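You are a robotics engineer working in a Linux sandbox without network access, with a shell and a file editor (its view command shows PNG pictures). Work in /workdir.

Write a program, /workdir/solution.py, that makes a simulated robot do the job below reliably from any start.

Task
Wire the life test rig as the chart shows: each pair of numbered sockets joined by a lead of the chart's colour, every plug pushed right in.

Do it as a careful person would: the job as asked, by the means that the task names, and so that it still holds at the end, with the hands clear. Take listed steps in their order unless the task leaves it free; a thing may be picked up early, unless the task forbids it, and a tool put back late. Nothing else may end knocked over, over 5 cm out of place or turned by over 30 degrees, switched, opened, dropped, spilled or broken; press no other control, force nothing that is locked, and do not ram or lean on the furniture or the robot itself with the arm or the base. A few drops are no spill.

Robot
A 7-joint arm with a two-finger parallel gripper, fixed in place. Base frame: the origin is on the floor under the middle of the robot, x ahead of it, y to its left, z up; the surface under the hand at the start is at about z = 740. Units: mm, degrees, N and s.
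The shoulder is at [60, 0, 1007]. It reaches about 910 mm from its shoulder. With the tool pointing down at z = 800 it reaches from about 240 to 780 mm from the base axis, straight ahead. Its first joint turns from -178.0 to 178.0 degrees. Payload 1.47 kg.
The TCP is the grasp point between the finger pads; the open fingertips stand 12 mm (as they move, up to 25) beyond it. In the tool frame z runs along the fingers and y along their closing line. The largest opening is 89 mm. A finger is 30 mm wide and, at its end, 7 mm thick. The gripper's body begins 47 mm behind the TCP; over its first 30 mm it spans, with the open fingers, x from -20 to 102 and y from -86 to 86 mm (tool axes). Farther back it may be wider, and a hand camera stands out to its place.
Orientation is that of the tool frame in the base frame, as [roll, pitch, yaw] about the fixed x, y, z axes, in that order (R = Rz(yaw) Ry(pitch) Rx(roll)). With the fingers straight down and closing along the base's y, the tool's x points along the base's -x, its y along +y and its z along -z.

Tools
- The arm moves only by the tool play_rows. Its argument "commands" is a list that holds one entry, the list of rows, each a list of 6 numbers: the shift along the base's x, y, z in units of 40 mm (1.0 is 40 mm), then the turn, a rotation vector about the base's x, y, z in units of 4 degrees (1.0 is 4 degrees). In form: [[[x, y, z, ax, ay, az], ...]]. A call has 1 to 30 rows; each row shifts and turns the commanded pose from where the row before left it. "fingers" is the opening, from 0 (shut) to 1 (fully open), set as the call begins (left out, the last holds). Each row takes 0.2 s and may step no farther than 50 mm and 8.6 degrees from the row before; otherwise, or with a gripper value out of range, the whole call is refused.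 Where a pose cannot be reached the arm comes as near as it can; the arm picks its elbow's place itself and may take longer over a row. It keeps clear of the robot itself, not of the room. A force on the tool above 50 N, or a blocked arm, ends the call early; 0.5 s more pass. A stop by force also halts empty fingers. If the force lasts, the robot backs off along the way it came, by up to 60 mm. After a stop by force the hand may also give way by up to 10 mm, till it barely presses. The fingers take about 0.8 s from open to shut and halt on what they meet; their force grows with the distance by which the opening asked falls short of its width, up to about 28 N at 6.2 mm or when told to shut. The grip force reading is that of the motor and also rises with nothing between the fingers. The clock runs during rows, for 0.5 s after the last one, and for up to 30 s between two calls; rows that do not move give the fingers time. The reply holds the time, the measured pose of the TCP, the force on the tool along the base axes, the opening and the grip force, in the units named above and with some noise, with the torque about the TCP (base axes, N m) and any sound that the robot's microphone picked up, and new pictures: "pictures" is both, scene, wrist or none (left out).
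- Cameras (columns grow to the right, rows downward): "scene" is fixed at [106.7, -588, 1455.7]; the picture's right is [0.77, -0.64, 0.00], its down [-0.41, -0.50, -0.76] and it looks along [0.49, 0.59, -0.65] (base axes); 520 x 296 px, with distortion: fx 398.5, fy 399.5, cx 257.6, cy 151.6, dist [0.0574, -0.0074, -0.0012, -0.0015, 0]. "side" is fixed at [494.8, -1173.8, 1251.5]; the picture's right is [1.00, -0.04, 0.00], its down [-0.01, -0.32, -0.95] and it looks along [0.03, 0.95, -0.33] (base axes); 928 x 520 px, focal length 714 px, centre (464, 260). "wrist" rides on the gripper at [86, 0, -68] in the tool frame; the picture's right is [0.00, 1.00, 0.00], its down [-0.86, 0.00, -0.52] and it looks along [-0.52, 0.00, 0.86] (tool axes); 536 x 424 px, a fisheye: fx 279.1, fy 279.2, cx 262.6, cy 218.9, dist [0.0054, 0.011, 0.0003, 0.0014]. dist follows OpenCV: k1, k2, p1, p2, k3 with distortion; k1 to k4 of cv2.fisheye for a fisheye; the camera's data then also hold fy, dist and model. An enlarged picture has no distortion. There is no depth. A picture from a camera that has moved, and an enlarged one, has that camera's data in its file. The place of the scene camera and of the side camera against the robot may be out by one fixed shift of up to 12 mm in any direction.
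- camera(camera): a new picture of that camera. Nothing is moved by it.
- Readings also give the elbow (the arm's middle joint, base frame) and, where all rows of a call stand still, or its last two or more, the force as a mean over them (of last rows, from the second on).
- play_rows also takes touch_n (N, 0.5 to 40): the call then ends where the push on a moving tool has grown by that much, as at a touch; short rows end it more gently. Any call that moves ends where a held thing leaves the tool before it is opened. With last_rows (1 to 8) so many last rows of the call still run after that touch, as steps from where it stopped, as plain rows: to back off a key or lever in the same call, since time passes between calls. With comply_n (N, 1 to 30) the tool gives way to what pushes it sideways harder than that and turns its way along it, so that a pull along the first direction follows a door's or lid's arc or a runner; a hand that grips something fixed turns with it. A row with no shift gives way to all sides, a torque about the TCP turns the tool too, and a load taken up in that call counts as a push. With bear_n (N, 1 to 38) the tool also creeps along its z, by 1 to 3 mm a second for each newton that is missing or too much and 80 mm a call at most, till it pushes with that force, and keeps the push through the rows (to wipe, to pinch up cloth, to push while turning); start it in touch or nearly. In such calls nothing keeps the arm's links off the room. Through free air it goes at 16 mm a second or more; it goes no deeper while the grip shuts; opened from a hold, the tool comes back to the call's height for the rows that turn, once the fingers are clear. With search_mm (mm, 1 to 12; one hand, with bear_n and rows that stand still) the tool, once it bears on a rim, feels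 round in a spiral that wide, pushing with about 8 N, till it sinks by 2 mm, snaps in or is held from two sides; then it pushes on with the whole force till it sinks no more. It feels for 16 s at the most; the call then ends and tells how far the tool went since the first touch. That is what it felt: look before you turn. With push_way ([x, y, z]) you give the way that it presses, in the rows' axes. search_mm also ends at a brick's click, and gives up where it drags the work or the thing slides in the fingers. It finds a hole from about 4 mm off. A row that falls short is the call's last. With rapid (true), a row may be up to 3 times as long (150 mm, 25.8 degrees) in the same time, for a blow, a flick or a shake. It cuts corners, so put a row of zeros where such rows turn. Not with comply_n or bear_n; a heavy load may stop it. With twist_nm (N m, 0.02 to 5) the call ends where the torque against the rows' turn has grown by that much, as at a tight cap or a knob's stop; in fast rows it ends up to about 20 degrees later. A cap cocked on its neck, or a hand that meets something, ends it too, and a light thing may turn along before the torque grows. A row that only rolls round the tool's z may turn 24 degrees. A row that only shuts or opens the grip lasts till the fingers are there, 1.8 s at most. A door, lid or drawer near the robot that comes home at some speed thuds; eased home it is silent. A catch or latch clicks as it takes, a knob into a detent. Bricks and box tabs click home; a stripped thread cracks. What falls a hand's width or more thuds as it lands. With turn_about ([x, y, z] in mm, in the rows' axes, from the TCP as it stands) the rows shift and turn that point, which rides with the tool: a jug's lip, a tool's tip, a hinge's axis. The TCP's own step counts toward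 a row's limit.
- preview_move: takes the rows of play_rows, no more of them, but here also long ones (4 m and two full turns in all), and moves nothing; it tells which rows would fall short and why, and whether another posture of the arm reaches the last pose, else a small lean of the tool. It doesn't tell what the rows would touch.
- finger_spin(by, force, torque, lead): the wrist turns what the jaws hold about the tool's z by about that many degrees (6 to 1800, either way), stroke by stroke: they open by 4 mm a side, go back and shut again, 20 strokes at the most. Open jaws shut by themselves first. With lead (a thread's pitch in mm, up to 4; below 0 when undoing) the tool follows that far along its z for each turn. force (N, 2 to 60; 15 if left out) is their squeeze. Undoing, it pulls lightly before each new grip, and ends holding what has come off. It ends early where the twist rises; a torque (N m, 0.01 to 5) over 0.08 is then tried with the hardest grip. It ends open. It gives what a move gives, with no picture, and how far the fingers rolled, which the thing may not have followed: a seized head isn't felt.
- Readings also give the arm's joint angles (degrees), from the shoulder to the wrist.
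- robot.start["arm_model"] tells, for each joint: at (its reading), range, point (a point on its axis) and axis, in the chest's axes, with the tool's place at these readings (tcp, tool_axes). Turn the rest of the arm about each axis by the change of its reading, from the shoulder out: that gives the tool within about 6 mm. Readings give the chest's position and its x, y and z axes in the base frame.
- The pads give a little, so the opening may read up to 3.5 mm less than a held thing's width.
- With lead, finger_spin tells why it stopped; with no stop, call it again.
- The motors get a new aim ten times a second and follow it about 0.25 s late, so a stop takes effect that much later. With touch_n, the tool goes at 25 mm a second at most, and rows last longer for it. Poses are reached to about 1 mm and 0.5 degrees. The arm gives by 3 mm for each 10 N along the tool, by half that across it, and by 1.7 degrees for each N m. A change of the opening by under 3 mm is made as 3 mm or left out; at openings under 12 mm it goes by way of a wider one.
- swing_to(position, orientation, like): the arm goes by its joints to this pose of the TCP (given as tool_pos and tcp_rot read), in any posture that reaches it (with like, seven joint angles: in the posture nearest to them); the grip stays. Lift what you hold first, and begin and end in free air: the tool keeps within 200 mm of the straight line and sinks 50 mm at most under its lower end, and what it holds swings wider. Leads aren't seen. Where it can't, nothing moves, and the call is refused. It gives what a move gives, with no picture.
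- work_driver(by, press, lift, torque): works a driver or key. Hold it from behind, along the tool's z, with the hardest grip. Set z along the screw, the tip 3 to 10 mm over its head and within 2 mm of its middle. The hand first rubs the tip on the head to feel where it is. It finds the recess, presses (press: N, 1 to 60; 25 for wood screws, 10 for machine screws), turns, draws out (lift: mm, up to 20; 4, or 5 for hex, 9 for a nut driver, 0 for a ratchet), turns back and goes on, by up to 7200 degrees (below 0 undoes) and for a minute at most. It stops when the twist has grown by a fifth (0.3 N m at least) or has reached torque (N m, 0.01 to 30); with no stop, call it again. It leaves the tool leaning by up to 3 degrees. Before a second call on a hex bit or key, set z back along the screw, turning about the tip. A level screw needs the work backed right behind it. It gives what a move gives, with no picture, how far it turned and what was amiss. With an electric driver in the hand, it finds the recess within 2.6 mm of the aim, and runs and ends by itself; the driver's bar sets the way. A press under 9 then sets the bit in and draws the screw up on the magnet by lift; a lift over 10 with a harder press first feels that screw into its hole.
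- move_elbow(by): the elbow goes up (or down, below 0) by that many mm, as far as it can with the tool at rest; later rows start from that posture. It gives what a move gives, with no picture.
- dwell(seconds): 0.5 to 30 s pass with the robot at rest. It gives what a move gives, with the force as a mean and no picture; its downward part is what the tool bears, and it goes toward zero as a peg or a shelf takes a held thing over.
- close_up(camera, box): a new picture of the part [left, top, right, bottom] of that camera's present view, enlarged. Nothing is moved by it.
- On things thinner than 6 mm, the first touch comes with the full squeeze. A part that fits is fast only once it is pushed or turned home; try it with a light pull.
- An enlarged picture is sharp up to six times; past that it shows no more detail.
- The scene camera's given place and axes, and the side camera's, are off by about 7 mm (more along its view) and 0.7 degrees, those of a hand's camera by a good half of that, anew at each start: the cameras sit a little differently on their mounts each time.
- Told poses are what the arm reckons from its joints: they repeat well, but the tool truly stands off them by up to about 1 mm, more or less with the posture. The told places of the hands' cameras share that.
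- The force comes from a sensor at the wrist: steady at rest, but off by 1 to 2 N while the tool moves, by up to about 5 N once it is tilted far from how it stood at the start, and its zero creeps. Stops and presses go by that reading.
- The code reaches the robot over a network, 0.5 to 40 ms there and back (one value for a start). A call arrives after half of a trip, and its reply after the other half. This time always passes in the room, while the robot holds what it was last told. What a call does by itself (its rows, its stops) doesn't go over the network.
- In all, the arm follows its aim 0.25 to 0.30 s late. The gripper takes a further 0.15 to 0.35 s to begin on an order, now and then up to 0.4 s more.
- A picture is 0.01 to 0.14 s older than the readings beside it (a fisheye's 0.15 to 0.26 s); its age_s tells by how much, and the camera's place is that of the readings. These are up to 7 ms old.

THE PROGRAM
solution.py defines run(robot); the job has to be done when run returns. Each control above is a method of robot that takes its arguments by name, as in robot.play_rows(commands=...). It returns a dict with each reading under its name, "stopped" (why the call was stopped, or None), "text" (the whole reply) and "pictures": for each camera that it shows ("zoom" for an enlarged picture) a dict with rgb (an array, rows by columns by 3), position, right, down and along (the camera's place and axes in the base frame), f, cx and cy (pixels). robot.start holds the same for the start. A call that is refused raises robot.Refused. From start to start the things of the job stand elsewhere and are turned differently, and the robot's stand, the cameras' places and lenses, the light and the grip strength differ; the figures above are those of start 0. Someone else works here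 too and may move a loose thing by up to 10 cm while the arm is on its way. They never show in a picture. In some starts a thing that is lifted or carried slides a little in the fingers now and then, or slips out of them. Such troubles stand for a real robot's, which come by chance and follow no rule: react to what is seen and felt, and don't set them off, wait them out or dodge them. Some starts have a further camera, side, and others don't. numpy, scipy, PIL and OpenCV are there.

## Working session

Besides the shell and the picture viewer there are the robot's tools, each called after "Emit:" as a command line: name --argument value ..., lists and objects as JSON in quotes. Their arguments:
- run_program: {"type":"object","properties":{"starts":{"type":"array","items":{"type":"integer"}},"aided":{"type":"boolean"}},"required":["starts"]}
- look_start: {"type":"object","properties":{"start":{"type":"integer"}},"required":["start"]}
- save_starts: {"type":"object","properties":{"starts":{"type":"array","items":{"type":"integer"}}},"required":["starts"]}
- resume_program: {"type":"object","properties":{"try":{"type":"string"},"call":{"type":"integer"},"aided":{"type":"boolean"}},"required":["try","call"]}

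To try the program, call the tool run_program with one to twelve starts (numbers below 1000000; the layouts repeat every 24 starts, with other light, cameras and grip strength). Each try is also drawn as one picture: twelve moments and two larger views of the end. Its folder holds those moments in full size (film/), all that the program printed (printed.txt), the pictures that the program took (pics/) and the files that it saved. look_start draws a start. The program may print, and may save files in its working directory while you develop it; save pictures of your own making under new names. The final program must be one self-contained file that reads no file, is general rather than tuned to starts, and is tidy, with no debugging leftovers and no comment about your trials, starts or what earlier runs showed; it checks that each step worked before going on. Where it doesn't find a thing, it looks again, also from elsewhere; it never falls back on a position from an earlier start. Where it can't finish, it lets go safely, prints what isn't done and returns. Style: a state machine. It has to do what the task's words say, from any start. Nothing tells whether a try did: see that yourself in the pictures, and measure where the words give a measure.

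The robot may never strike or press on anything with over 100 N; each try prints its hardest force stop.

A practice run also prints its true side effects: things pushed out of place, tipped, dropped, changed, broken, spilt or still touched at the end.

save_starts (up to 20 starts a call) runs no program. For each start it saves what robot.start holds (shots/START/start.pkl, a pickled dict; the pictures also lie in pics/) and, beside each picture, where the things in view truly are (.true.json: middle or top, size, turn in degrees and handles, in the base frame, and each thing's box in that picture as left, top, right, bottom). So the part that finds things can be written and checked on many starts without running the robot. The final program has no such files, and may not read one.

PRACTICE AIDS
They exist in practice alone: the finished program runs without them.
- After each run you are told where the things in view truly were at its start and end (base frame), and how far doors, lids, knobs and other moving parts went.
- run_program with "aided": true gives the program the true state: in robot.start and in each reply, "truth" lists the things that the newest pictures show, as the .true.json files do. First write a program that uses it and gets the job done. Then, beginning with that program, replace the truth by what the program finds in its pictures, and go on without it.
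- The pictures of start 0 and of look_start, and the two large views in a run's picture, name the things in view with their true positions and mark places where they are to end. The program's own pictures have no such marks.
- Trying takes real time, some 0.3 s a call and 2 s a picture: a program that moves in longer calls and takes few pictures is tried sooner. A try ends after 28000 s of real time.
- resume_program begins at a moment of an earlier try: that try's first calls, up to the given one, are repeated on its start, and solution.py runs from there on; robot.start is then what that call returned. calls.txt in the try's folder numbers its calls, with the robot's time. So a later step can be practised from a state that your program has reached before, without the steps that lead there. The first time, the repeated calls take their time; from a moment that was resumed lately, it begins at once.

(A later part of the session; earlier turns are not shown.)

View /workdir/dev/t.png

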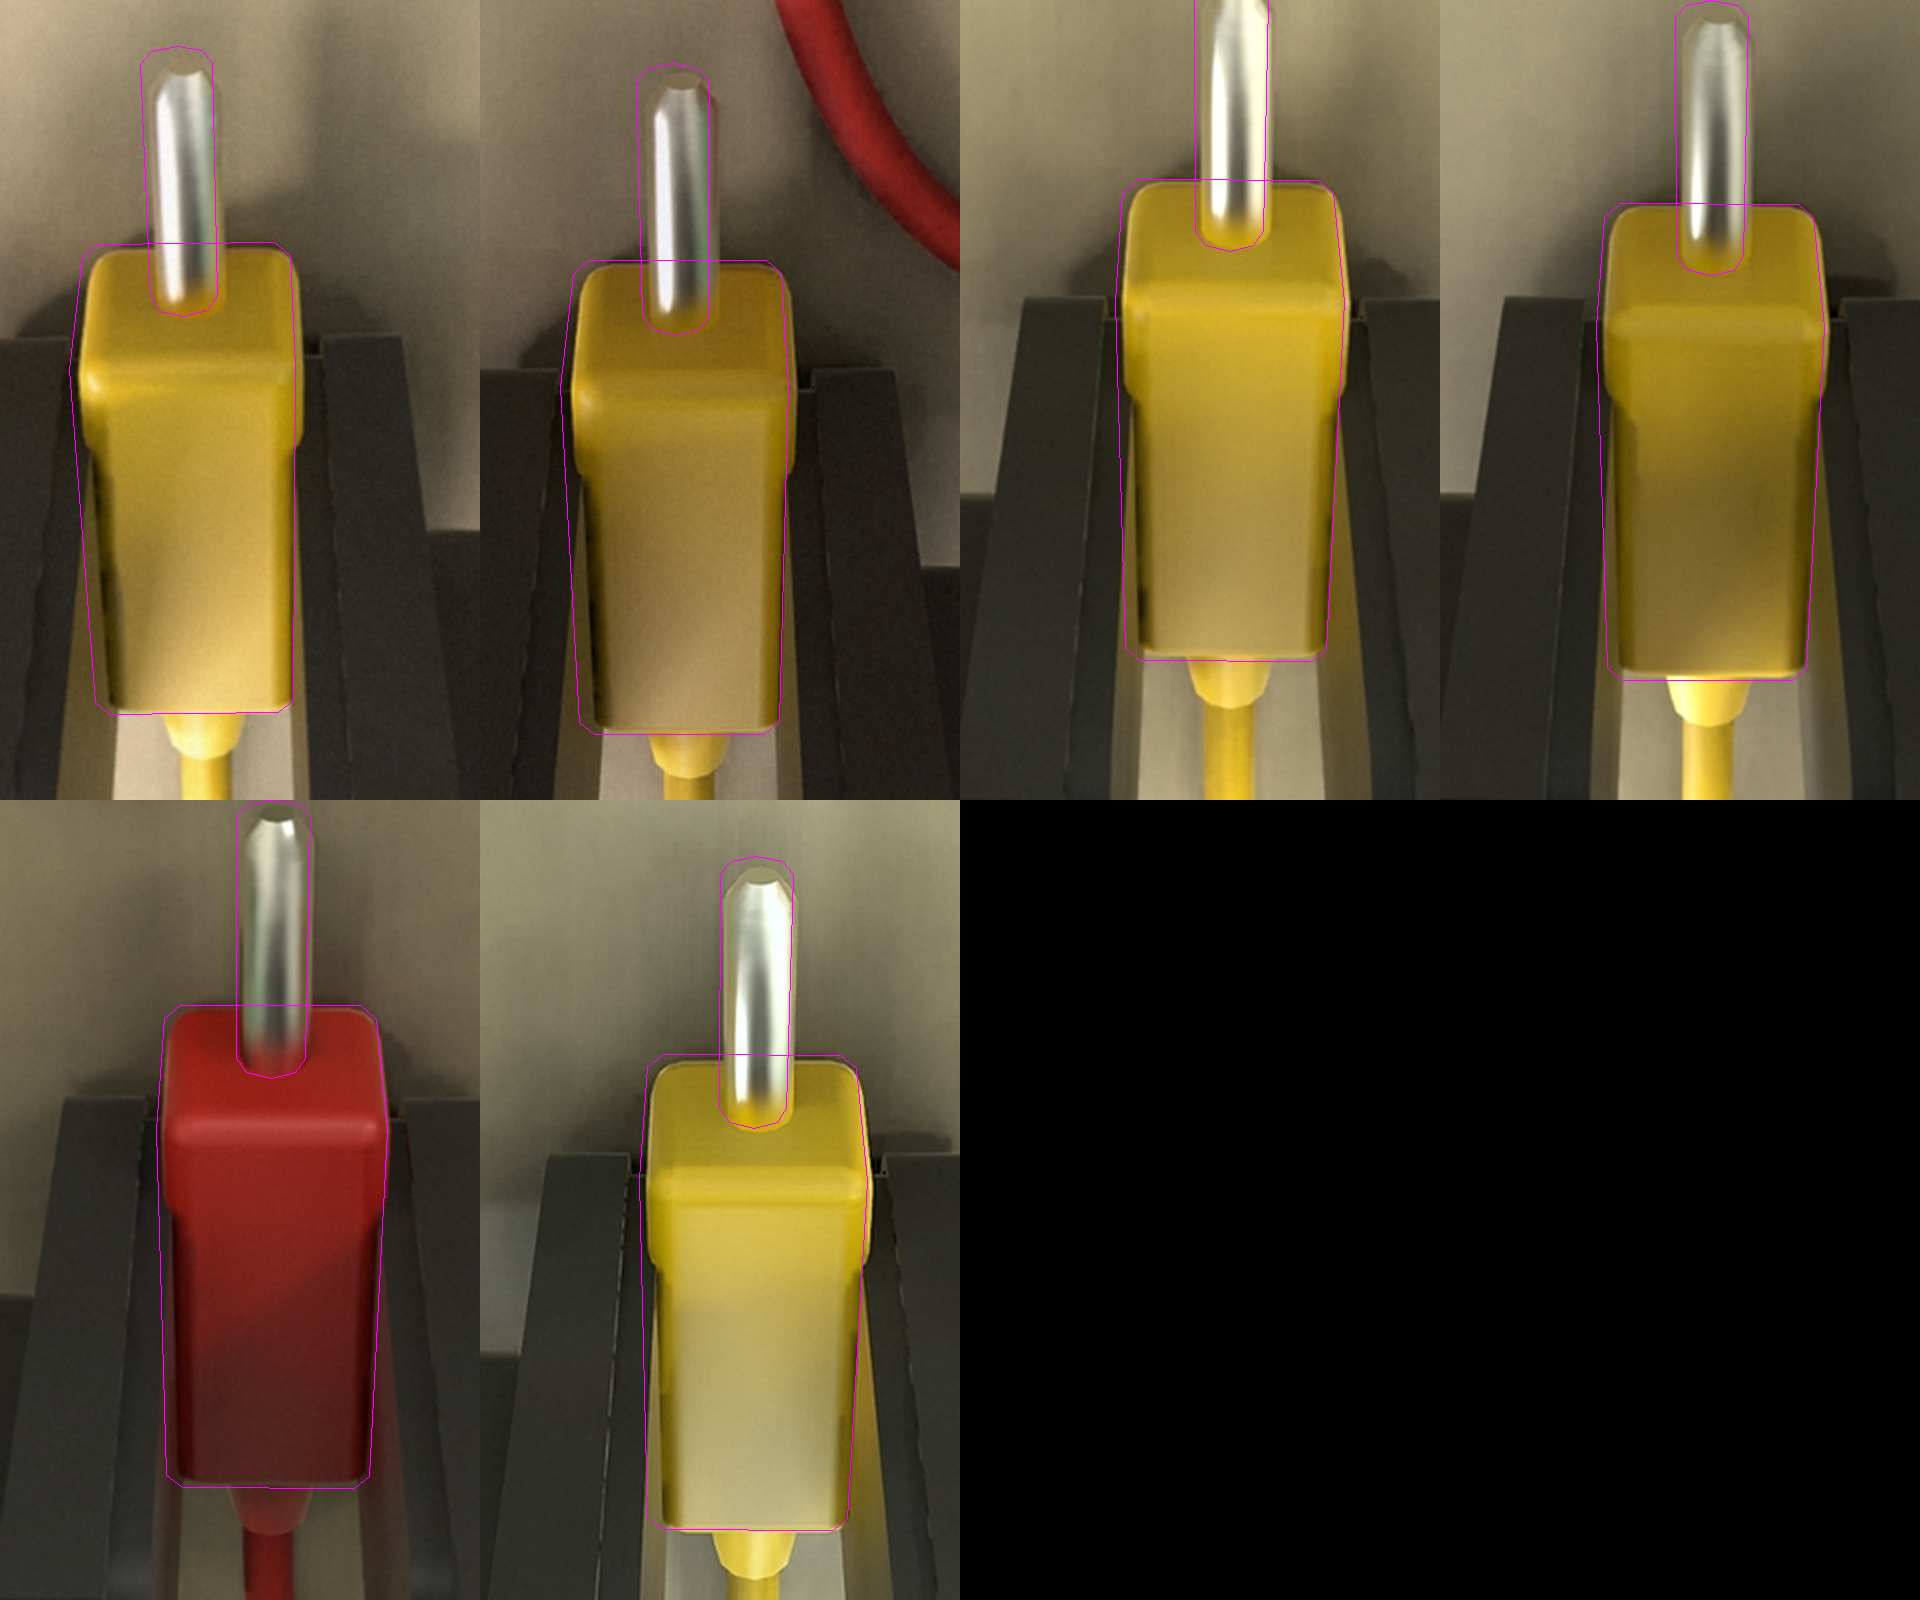

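```bash
cd /workdir/dev && cat build.sh && wc -l src/* && cat src/10_head.py src/20_geometry.py src/30_rig.py
```

```text
#!/bin/bash
cd /workdir/dev; cat src/[0-9]*.py > lib.py; cat lib.py "$@" > ../solution.py; python3 -m py_compile ../solution.py && wc -l ../solution.py
   28 src/10_head.py
   93 src/20_geometry.py
  128 src/30_rig.py
   22 src/35_colour.py
   82 src/40_chart.py
  120 src/45_plugs.py
   54 src/50_grasp.py
  131 src/60_arm.py
  203 src/70_job.py
  861 total
"""Wire the life test rig as its chart shows.

Units are mm, degrees and N. Once the rig is found, everything is reckoned in the rig's
frame: the origin is on the table under the middle of the socket panel, X points into the
panel, Y to the left and Z up. A pose is [X, Y, Z, heading, roll, pitch]; the heading is the
way the camera side of the hand faces, which is also the way a held plug points.
"""

import itertools
from dataclasses import dataclass

import cv2
import numpy as np
from scipy.optimize import least_squares
from scipy.spatial.transform import Rotation

TABLE_Z = 740.0
RIG_LENGTH, RIG_DEPTH, RIG_HEIGHT, RIG_PARTS_HEIGHT = 700.0, 70.0, 52.0, 76.0
SOCKETS, SOCKET_PITCH, SOCKET_HEIGHT = 16, 42.0, 22.0
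CHART_SLOPE = 60.0
PLUG_WIDTH, PLUG_LENGTH, PIN_LENGTH = 13.0, 30.0, 16.0
LEAD_COLOURS = {"red": (3.16, 1, 1.07), "yellow": (1.1, 1, 0.25),  # red, green and blue,
                "green": (0.37, 1, 0.7), "blue": (0.54, 1, 2.23)}  # against the table's
COLOURS = tuple(LEAD_COLOURS)
CAMERA_IN_TOOL = np.array([86.0, 0.0, -68.0])
FULL_OPENING = 89.0


# ---------------------------------------------------------------- geometry

def wrap(angle):
    return (angle + 180.0) % 360.0 - 180.0


def turn_z(angle):
    return Rotation.from_euler("z", angle, degrees=True).as_matrix()


def pose(x, y, z, heading=0.0, roll=0.0, pitch=0.0):
    return np.array([x, y, z, heading, roll, pitch], float)


def tool_axes(p):
    """The tool's x, y and z axes at pose p, as columns."""
    turn = Rotation.from_euler("ZYX", [p[3], -p[5], p[4]], degrees=True)
    return turn.as_matrix() * [1, -1, -1]


def camera_at(x, y, z, heading, pitch=0.0):
    """The pose that puts the wrist camera at (x, y, z)."""
    p = pose(x, y, z, heading, 0.0, pitch)
    p[:3] -= tool_axes(p) @ CAMERA_IN_TOOL
    return p


def plane(origin, down, across, rows, columns):
    """A grid of points: origin + row * down + column * across."""
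    return (np.asarray(origin, float) + np.multiply.outer(rows, down)[:, None]
            + np.multiply.outer(columns, across)[None])


def socket_place(number):
    number = np.asarray(number, float)
    y = ((SOCKETS + 1) / 2 - number) * SOCKET_PITCH
    return np.stack([np.zeros_like(y), y, np.full_like(y, SOCKET_HEIGHT)], -1)


class Frame:
    """An upright frame, given by its origin and yaw in the robot's base frame."""

    def __init__(self, origin=(0.0, 0.0, 0.0), yaw=0.0):
        self.origin, self.yaw, self.axes = np.array(origin, float), float(yaw), turn_z(yaw)

    def to_base(self, point):
        return np.asarray(point) @ self.axes.T + self.origin

    def from_base(self, point):
        return (np.asarray(point) - self.origin) @ self.axes

    def moved(self, shift, yaw):
        return Frame(self.to_base(shift), self.yaw + yaw)


class View:
    """A picture with its camera. mount is the camera's shift and turn on its bracket."""

    def __init__(self, picture, frame, mount=np.zeros(6)):
        self.picture, self.rgb = picture, picture["rgb"]
        axes = np.array([picture["right"], picture["down"], picture["along"]], float)
        self.place = frame.from_base(np.array(picture["position"]) + mount[:3] @ axes)
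        self.axes = Rotation.from_rotvec(mount[3:], degrees=True).as_matrix() @ axes @ frame.axes
        self.focal = np.array([picture["f"], picture.get("fy", picture["f"])])
        self.centre = np.array([picture["cx"], picture["cy"]])
        self.dist = picture.get("dist")
        self.fisheye = picture.get("model") == "fisheye"

    def project(self, points):
        q = (np.asarray(points, float) - self.place) @ self.axes.T
        xy, depth = q[..., :2], q[..., 2:]
        if self.fisheye:
            radius = np.maximum(np.linalg.norm(xy, axis=-1, keepdims=True), 1e-9)
            angle = np.arctan2(radius, depth)
            xy = xy / radius * angle * np.polyval([*self.dist[::-1], 1.0], angle ** 2)
        else:
            xy = xy / np.maximum(depth, 1e-3)
            if self.dist is not None:
                r2 = np.minimum((xy ** 2).sum(-1, keepdims=True), 2.0)
                xy = xy * (1 + self.dist[0] * r2 + self.dist[1] * r2 ** 2)
        return xy * self.focal + self.centre

    def sample(self, image, points):
        """What image (the picture, or a map made from it) shows at a grid of points."""
        uv = self.project(points).astype(np.float32)
        return cv2.remap(image, uv[..., 0], uv[..., 1], cv2.INTER_LINEAR)

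    def at_height(self, points, z):
        """Where the lines of sight through points meet the level z."""
        way = np.asarray(points, float) - self.place
        return self.place + way * ((z - self.place[2]) / way[..., 2:])


# ---------------------------------------------------------------- seeing the rig

def tint_and_light(rgb, blur):
    """Log colour ratios (red and blue against green) and log brightness."""
    rgb = cv2.GaussianBlur(rgb.astype(np.float32), (0, 0), blur) + 2
    return np.log(rgb[..., [0, 2]] / rgb[..., [1]]), np.log(rgb[..., 1])


def table_and_grey(view):
    """Maps of how much each pixel is like the table, like the rig's case, and valid."""
    tint, light = tint_and_light(view.rgb, 1.0)
    warmth = tint[..., 0] - tint[..., 1]
    lit = light > np.log(50)
    low, high = np.percentile(warmth[lit], [75, 92])
    sample = lit & (warmth > low) & (warmth < high)
    table_tint, table_light = np.median(tint[sample], 0), np.median(light[sample])
    table = np.exp(-((tint - table_tint) ** 2).sum(-1) / 0.15 ** 2) * (light > table_light - 0.7)
    grey = (np.clip((np.median(warmth[sample]) - warmth) / 0.2, 0, 1)
            * np.clip((light - table_light) / 0.2 + 1, 0, 1))
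    return np.dstack([table, grey, np.ones_like(grey)]).astype(np.float32)


def guess_rig(pictures):
    """The rough frame of the rig: a long grey bar with table on both sides."""
    def mean(image, length, depth):
        return cv2.blur(image, (int(length / step) | 1, int(depth / step) | 1),
                        borderType=cv2.BORDER_CONSTANT)

    step = 6.0
    xs, ys = np.arange(150, 850, step), np.arange(-800, 800, step)
    flank_gap, end_gap = int(80 / step), int((RIG_LENGTH / 2 + 30) / step)
    views = [View(picture, Frame()) for picture in pictures]
    maps = [table_and_grey(view) for view in views]
    found = []
    for yaw in np.arange(-90, 90, 1.5):
        axes = turn_z(yaw)
        points = plane([0, 0, TABLE_Z + 30], axes[:, 0], axes[:, 1], xs, ys)
        seen = sum(view.sample(image, points) for view, image in zip(views, maps))
        table, grey = (seen[..., i] / np.maximum(seen[..., 2], 1) for i in (0, 1))
        flank, end = mean(table, RIG_LENGTH, 30), mean(table - grey, 30, RIG_DEPTH)
        score = (mean(grey - table, RIG_LENGTH, RIG_DEPTH)
                 + np.minimum(np.roll(flank, flank_gap, 0), np.roll(flank, -flank_gap, 0))
                 + 0.05 * (np.roll(end, end_gap, 1) + np.roll(end, -end_gap, 1)))
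        i, j = np.unravel_index(score.argmax(), score.shape)
        found.append((score[i, j], yaw, xs[i] - RIG_DEPTH / 2, ys[j]))
    _, yaw, x, y = max(found)
    return Frame(turn_z(yaw) @ [x, y, TABLE_Z], yaw)


def dark_discs(grey, radius, contrast):
    """Centres (column, row) of the dark discs of about this radius on a light ground."""
    reach = int(radius * 1.6)
    offsets = np.mgrid[-reach:reach + 1, -reach:reach + 1]
    distance = np.hypot(*offsets)
    core, ring = distance < radius * 0.85, (distance > radius * 1.2) & (distance <= reach)
    inside, around = (cv2.filter2D(grey, -1, (k / k.sum()).astype(np.float32)) for k in (core, ring))
    depth = (around - inside) / (around + 10)
    peaks = (depth == cv2.dilate(depth, core.astype(np.uint8))) & (depth > contrast)
    centres = []
    for row, column in zip(*np.nonzero(peaks)):
        centre = np.array([column, row], float)
        for _ in range(3):
            patch = cv2.getRectSubPix(grey, (2 * reach + 1,) * 2, tuple(centre))
            weight = np.clip((around[row, column] - patch) / (around - inside)[row, column], 0.2, 0.8)
            weight = (weight - 0.2) * (distance < radius * 1.25) + 1e-9
            centre += (offsets[::-1] * weight).sum((1, 2)) / weight.sum()
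        centres.append(centre)
    return np.array(centres).reshape(-1, 2)


def socket_marks(view, slack):
    """Points on the panel's plane that look like sockets, up to slack off their row."""
    zs = np.arange(SOCKET_HEIGHT - slack - 15, SOCKET_HEIGHT + slack + 15)
    ys = np.arange(-RIG_LENGTH / 2 - 2 * slack, RIG_LENGTH / 2 + 2 * slack)
    grey = view.sample(view.rgb.mean(2).astype(np.float32), plane([0, 0, 0], [0, 0, 1], [0, 1, 0], zs, ys))
    discs = dark_discs(grey, 8.0, 0.25)
    return np.c_[np.zeros(len(discs)), discs + [ys[0], zs[0]]]


def match_socket_row(view):
    """The shift and yaw that bring the frame onto the row of all sockets, or None."""
    marks = view.at_height(socket_marks(view, 70), SOCKET_HEIGHT)
    marks = marks[np.abs(marks[:, 0]) < 90]
    row = socket_place(np.arange(1, SOCKETS + 1))
    best = (SOCKETS - 3, None)
    for left, right in itertools.permutations(marks, 2):
        span = left - right
        if span[1] < 0.98 * np.linalg.norm(span) or abs(np.linalg.norm(span) - np.ptp(row[:, 1])) > 14:
            continue
        yaw = np.degrees(np.arctan2(-span[0], span[1]))
        shift = (left + right) / 2 * [1, 1, 0]
        expected = row * np.linalg.norm(span) / np.ptp(row[:, 1]) @ turn_z(yaw).T + shift
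        miss = np.linalg.norm((expected[:, None] - marks)[..., :2], axis=-1).min(1)
        score = np.exp(-(miss / 6) ** 2).sum()
        if score > best[0]:
            best = (score, (shift, yaw))
    return best[1]


def fit_rig_and_mount(pictures, frame):
    """Refine the rig's frame and the wrist camera's mount from views of the sockets.

    Returns None unless the pictures agree."""
    row = socket_place(np.arange(1, SOCKETS + 1))
    seen = []
    for picture in pictures:
        view = View(picture, frame)
        marks = socket_marks(view, 12)
        gaps = np.linalg.norm(marks[:, None] - row, axis=-1)
        near = (gaps.min(1) < 13) & (np.linalg.norm(marks - view.place, axis=1) < 380)
        seen.append((picture, row[gaps.argmin(1)[near]], view.project(marks[near])))

    def misses(x):
        moved = frame.moved(x[6:9], x[9])
        return np.concatenate([(View(picture, moved, x[:6]).project(sockets) - pixels).ravel()
                               for picture, sockets, pixels in seen])

    def residuals(x):
        return np.r_[misses(x) / 0.4, x[:3] / 4, x[3:6] / 0.5, x[8] / 0.3]

    x = least_squares(residuals, np.zeros(10), loss="soft_l1").x
    x = least_squares(residuals, x, loss="cauchy", f_scale=2.0).x
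    good = np.linalg.norm(misses(x).reshape(-1, 2), axis=1) < 1.2
    if good.sum() < 3 * len(pictures) or good.mean() < 0.6:
        return None
    return frame.moved([x[6], x[7], 0.0], x[9]), x[:6]
```

```bash
cd /workdir/dev && cat src/35_colour.py src/40_chart.py src/45_plugs.py
```

```text
# ---------------------------------------------------------------- colours

def table_colour(view):
    """The colour of the bare table in front of the rig."""
    points = plane([0, 0, 0], [1, 0, 0], [0, 1, 0], np.arange(-140, -20, 4), np.arange(-250, 250, 4))
    pixels = view.sample(view.rgb, points).reshape(-1, 3)
    return np.median(pixels[pixels.any(1)], 0) + 4.0


def colour_shares(rgb, table):
    """For each lead colour, a map of how much of each pixel has it (0 to 1)."""
    def hue(colour):
        return colour / colour.sum(-1, keepdims=True) - 1 / 3

    seen = hue((cv2.GaussianBlur(rgb.astype(np.float32), (0, 0), 0.5) + 4) / table)
    pure = hue(np.array([LEAD_COLOURS[name] for name in COLOURS]))
    size = np.linalg.norm(pure, axis=1)
    along = seen @ (pure.T / size)
    shares = np.clip(along / size, 0, 1) * (along == along.max(-1, keepdims=True))
    return {name: shares[..., i].astype(np.float32) for i, name in enumerate(COLOURS)}


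# ---------------------------------------------------------------- reading the chart

def find_chart_foot(view, table):
    """The right and left end of the line on which the white chart stands, or None."""
    step = 2.0
    xs, ys = np.arange(RIG_DEPTH + 50, 600, step), np.arange(-450, 450, step)
    seen = (view.sample(view.rgb, plane([0, 0, 0], [1, 0, 0], [0, 1, 0], xs, ys)) + 4) / table
    bright = seen.min(2) > 1.2 * np.median(seen[:50, :, 1])
    white = (bright & (seen[..., 2] > 1.08 * seen[..., 0])).astype(np.uint8)
    count, labels, stats, _ = cv2.connectedComponentsWithStats(
        cv2.morphologyEx(white, cv2.MORPH_OPEN, np.ones((4, 4), np.uint8)))
    if count < 2:
        return None
    sheet = labels == 1 + stats[1:, cv2.CC_STAT_AREA].argmax()
    y, x = ys[sheet.any(0)], xs[sheet.argmax(0)][sheet.any(0)]
    on_line = np.zeros(len(y), bool)
    for i, j in itertools.combinations(range(0, len(y), 15), 2):
        near = np.abs(x - x[i] - (y - y[i]) * (x[j] - x[i]) / (y[j] - y[i])) < 4
        if near.sum() > on_line.sum() and abs(x[j] - x[i]) < y[j] - y[i]:
            on_line = near
    if on_line.sum() * step < 200:
        return None
    ends = y[on_line][[0, -1]]
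    return np.c_[np.polyval(np.polyfit(y[on_line], x[on_line], 1), ends), ends, [0, 0]]


def find_dot_row(grey):
    """The diagram's row of evenly spaced dots, from socket 1 on, or None."""
    dots = dark_discs(grey, 7.0, 0.3)
    best = (SOCKETS - 2, None)
    for first, last in itertools.permutations(dots, 2):
        span = last - first
        if span[0] > 0.6 * grey.shape[1] and abs(span[1]) < 0.06 * span[0]:
            row = np.linspace(first, last, SOCKETS)
            score = np.exp(-(np.linalg.norm(row[:, None] - dots, axis=-1).min(1) / 6) ** 2).sum()
            if score > best[0]:
                best = (score, row)
    return best[1]


def read_chart(view, foot, table):
    """The chart's links as (colour, lower socket, higher socket), or None.

    In the diagram each link is a coloured line that runs down from one socket's dot,
    across, and up to the other's."""
    across = (foot[0] - foot[1]) / np.linalg.norm(foot[0] - foot[1])
    slope = np.radians(CHART_SLOPE)
    up = np.cross([0, 0, 1], across) * np.cos(slope) + [0, 0, np.sin(slope)]
    points = plane(foot[1], up, across, np.arange(170, 0, -0.5),
                   np.arange(0, np.linalg.norm(foot[0] - foot[1]), 0.5))
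    sheet = view.sample(view.rgb, points)
    dots = find_dot_row(sheet.max(2).astype(np.float32))
    if dots is None:
        return None

    pitch = 20
    step = (dots[-1] - dots[0]) / (SOCKETS - 1) / pitch
    grid = plane(dots[0], [-step[1], step[0]], step, np.arange(5 * pitch),
                 np.arange(-pitch, SOCKETS * pitch)).astype(np.float32)
    diagram = cv2.remap(sheet, grid[..., 0], grid[..., 1], cv2.INTER_LINEAR)
    paper = np.percentile(diagram.reshape(-1, 3), 70, axis=0) + 4
    inks = np.dstack([cv2.dilate(share, np.ones((5, 5), np.uint8))
                      for share in colour_shares(diagram, paper).values()])
    inked = inks.max(2) > 0.15
    stubs = [inks[8:15, pitch * number].sum(0).argmax() for number in range(1, SOCKETS + 1)]

    def link_score(a, b):
        colour = stubs[a - 1]
        drawn = inked * np.where(inks.argmax(2) == colour, 1.0, 0.7)
        lines = [np.r_[drawn[8:depth, [a * pitch, b * pitch]].ravel(), drawn[depth, a * pitch:b * pitch]]
                 for depth in range(14, len(drawn))]
        return max(line.mean() - 0.03 * (line == 0).sum() for line in lines) if stubs[b - 1] == colour else 0

    scores = {pair: link_score(*pair) for pair in itertools.combinations(range(1, SOCKETS + 1), 2)}
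    links, used = [], set()
    for pair in sorted(scores, key=scores.get, reverse=True):
        if scores[pair] > 0.7 and used.isdisjoint(pair):
            links.append((COLOURS[stubs[pair[0] - 1]], *pair))
            used.update(pair)
    return links if len(used) == SOCKETS else None


# ---------------------------------------------------------------- seeing plugs

def bevelled_box(half, bevel):
    signs = np.array(list(itertools.product((-1, 1), repeat=3)))
    return np.concatenate([signs * (np.array(half) - bevel * (1 - keep)) for keep in np.eye(3)])


def rod(start, end, start_radius, end_radius):
    around = np.linspace(0, 2 * np.pi, 8, endpoint=False)
    return np.concatenate([np.c_[np.full(8, x), radius * np.cos(around), radius * np.sin(around)]
                           for x, radius in ((start, start_radius), (end, end_radius))])


# The coloured parts of a plug, about the middle of its body, with x toward the pin.
PLUG_PARTS = (bevelled_box([PLUG_LENGTH / 2, PLUG_WIDTH / 2, PLUG_WIDTH / 2], 1.0),
              rod(-PLUG_LENGTH / 2, -PLUG_LENGTH / 2 - 7, 3.5, 2.3),
              rod(-PLUG_LENGTH / 2 - 7, -PLUG_LENGTH / 2 - 16, 1.9, 1.9))
PIN = rod(PLUG_LENGTH / 2, PLUG_LENGTH / 2 + PIN_LENGTH, 2.0, 2.0)
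PADS = [bevelled_box([15.5, 10, 20], 0.0) + [0, side * 14.8, 5] for side in (-1, 1)]


@dataclass
class Plug:
    colour: str
    place: np.ndarray
    heading: float
    misfit: float
    slant: float


def silhouette(view, parts, place, axes, pixels, softness):
    """How much of each pixel is covered by convex parts that have this place and these axes."""
    distances = []
    for part in parts:
        corners = view.project(part @ axes.T + place)
        hull = corners[cv2.convexHull(corners.astype(np.float32), returnPoints=False)[:, 0]]
        edges = np.roll(hull, -1, 0) - hull
        normals = edges[:, ::-1] * [1, -1] / (np.linalg.norm(edges, axis=1, keepdims=True) + 1e-9)
        distances.append((pixels @ normals.T - (hull * normals).sum(1)).max(1))
    return 0.5 - 0.5 * np.tanh(np.min(distances, 0) / softness)


def fit_lying_plug(view, share, colour, place):
    """The plug that best explains the patch of colour about place."""
    offsets = np.arange(-32, 33, 1.25)
    points = plane(place, [1, 0, 0], [0, 1, 0], offsets, offsets)
    pixels, seen = view.project(points).reshape(-1, 2), view.sample(share, points).ravel()
    seen = np.clip(seen / np.percentile(seen, 96), 0, 1)
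    softness = 1.2 + 0.3 * view.focal[0] / np.linalg.norm(place - view.place)

    def cover(x, softness=softness):
        return silhouette(view, PLUG_PARTS, np.r_[x[:2], place[2]], turn_z(x[2]), pixels, softness)

    def fit(heading):
        return least_squares(lambda x: cover(x) - seen, [*place[:2], heading], x_scale=[1, 1, 4],
                             loss="soft_l1", f_scale=0.3, xtol=1e-4, max_nfev=12)

    first = min(range(0, 360, 20), key=lambda a: ((cover([*place[:2], a]) - seen) ** 2).sum())
    best = min(fit(first), fit(first + 180), key=lambda result: result.cost)
    nearby = cover(best.x, 3 * softness)
    misfit = (best.fun ** 2 * (nearby > 0.05)).sum() / nearby.sum()
    place = np.r_[best.x[:2], place[2]]
    way = place - view.place
    return Plug(colour, place, wrap(best.x[2]), misfit, np.degrees(np.arctan2(np.hypot(*way[:2]), -way[2])))


def find_plugs(view, share, colour, area, level=0.0):
    """The plugs of one colour that lie at this level within area (low X, high X, low Y, high Y)."""
    xs, ys = np.arange(area[0] - 30, area[1] + 30), np.arange(area[2] - 30, area[3] + 30)
    points = plane([0, 0, level + PLUG_WIDTH / 2], [1, 0, 0], [0, 1, 0], xs, ys)
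    disc = cv2.getStructuringElement(cv2.MORPH_ELLIPSE, (9, 9))
    solid = cv2.morphologyEx(np.minimum(view.sample(share, points), 0.6), cv2.MORPH_OPEN, disc)
    bulk = cv2.GaussianBlur(solid * (solid > 0.35), (0, 0), 7)
    peaks = (bulk == cv2.dilate(bulk, disc)) & (bulk > 0.2) & (bulk < 0.57)
    plugs = []
    for place in points[peaks]:
        if area[0] <= place[0] <= area[1] and area[2] <= place[1] <= area[3]:
            plugs.append(fit_lying_plug(view, share, colour, place))
    return distinct([plug for plug in plugs if plug.misfit < 0.14])


def distinct(plugs):
    """The plugs, each once, by its best sighting."""
    kept = []
    for plug in sorted(plugs, key=lambda plug: plug.misfit + plug.slant / 300):
        if all(np.linalg.norm((plug.place - other.place)[:2]) > 12 for other in kept):
            kept.append(plug)
    return kept


def fit_held_plug(view, share, hand, grip, trust):
    """The grip (x, z, pitch of the plug in the tool's frame) that the view shows, and the misfit.

    trust tells how firmly each of the three is held to the grip that is given."""
    axes = tool_axes(hand)
    plateau = cv2.dilate(cv2.GaussianBlur(share, (0, 0), 2), np.ones((15, 15), np.uint8))
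    rows, columns = np.mgrid[0:share.shape[0]:2, share.shape[1] // 4:share.shape[1] * 3 // 4:3]
    pixels = np.c_[columns.ravel(), rows.ravel()]
    seen = np.minimum(share / np.maximum(plateau, 0.4), 1)[rows, columns].ravel()

    def cover(x, softness):
        turn = axes @ Rotation.from_euler("yz", [x[2], x[4]], degrees=True).as_matrix()
        place = hand[:3] + axes @ [x[0], x[3], x[1]]
        return (silhouette(view, PLUG_PARTS[:1], place, turn, pixels, softness)
                * (1 - silhouette(view, [PIN], place, turn, pixels, softness)))

    def residuals(x, softness):
        return np.r_[(cover(x, softness) - seen) * weight, (x - np.r_[grip, 0, 0]) * [*trust, 0, 0.5]]

    x, weight = np.r_[grip, 0.0, 0.0], 1.0
    for softness in (12.0, 4.0, 2.5):
        x = least_squares(residuals, x, args=(softness,), loss="soft_l1", f_scale=0.3,
                          xtol=1e-4, max_nfev=15).x
        middle = hand[:3] + axes[:, 1] * x[3]
        tail = rod(x[0] - 40, x[0] - PLUG_LENGTH / 2 + 2, 3.8, 3.8) + [0, 0, x[1] - 2]
        weight = 1 - silhouette(view, [*PADS, tail], middle, axes, pixels, 1.0)
    nearby = cover(x, 16.0)
    return x[:3], (((cover(x, 2.5) - seen) * weight) ** 2 * (nearby > 0.05)).sum() / max(nearby.sum(), 1.0)
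```

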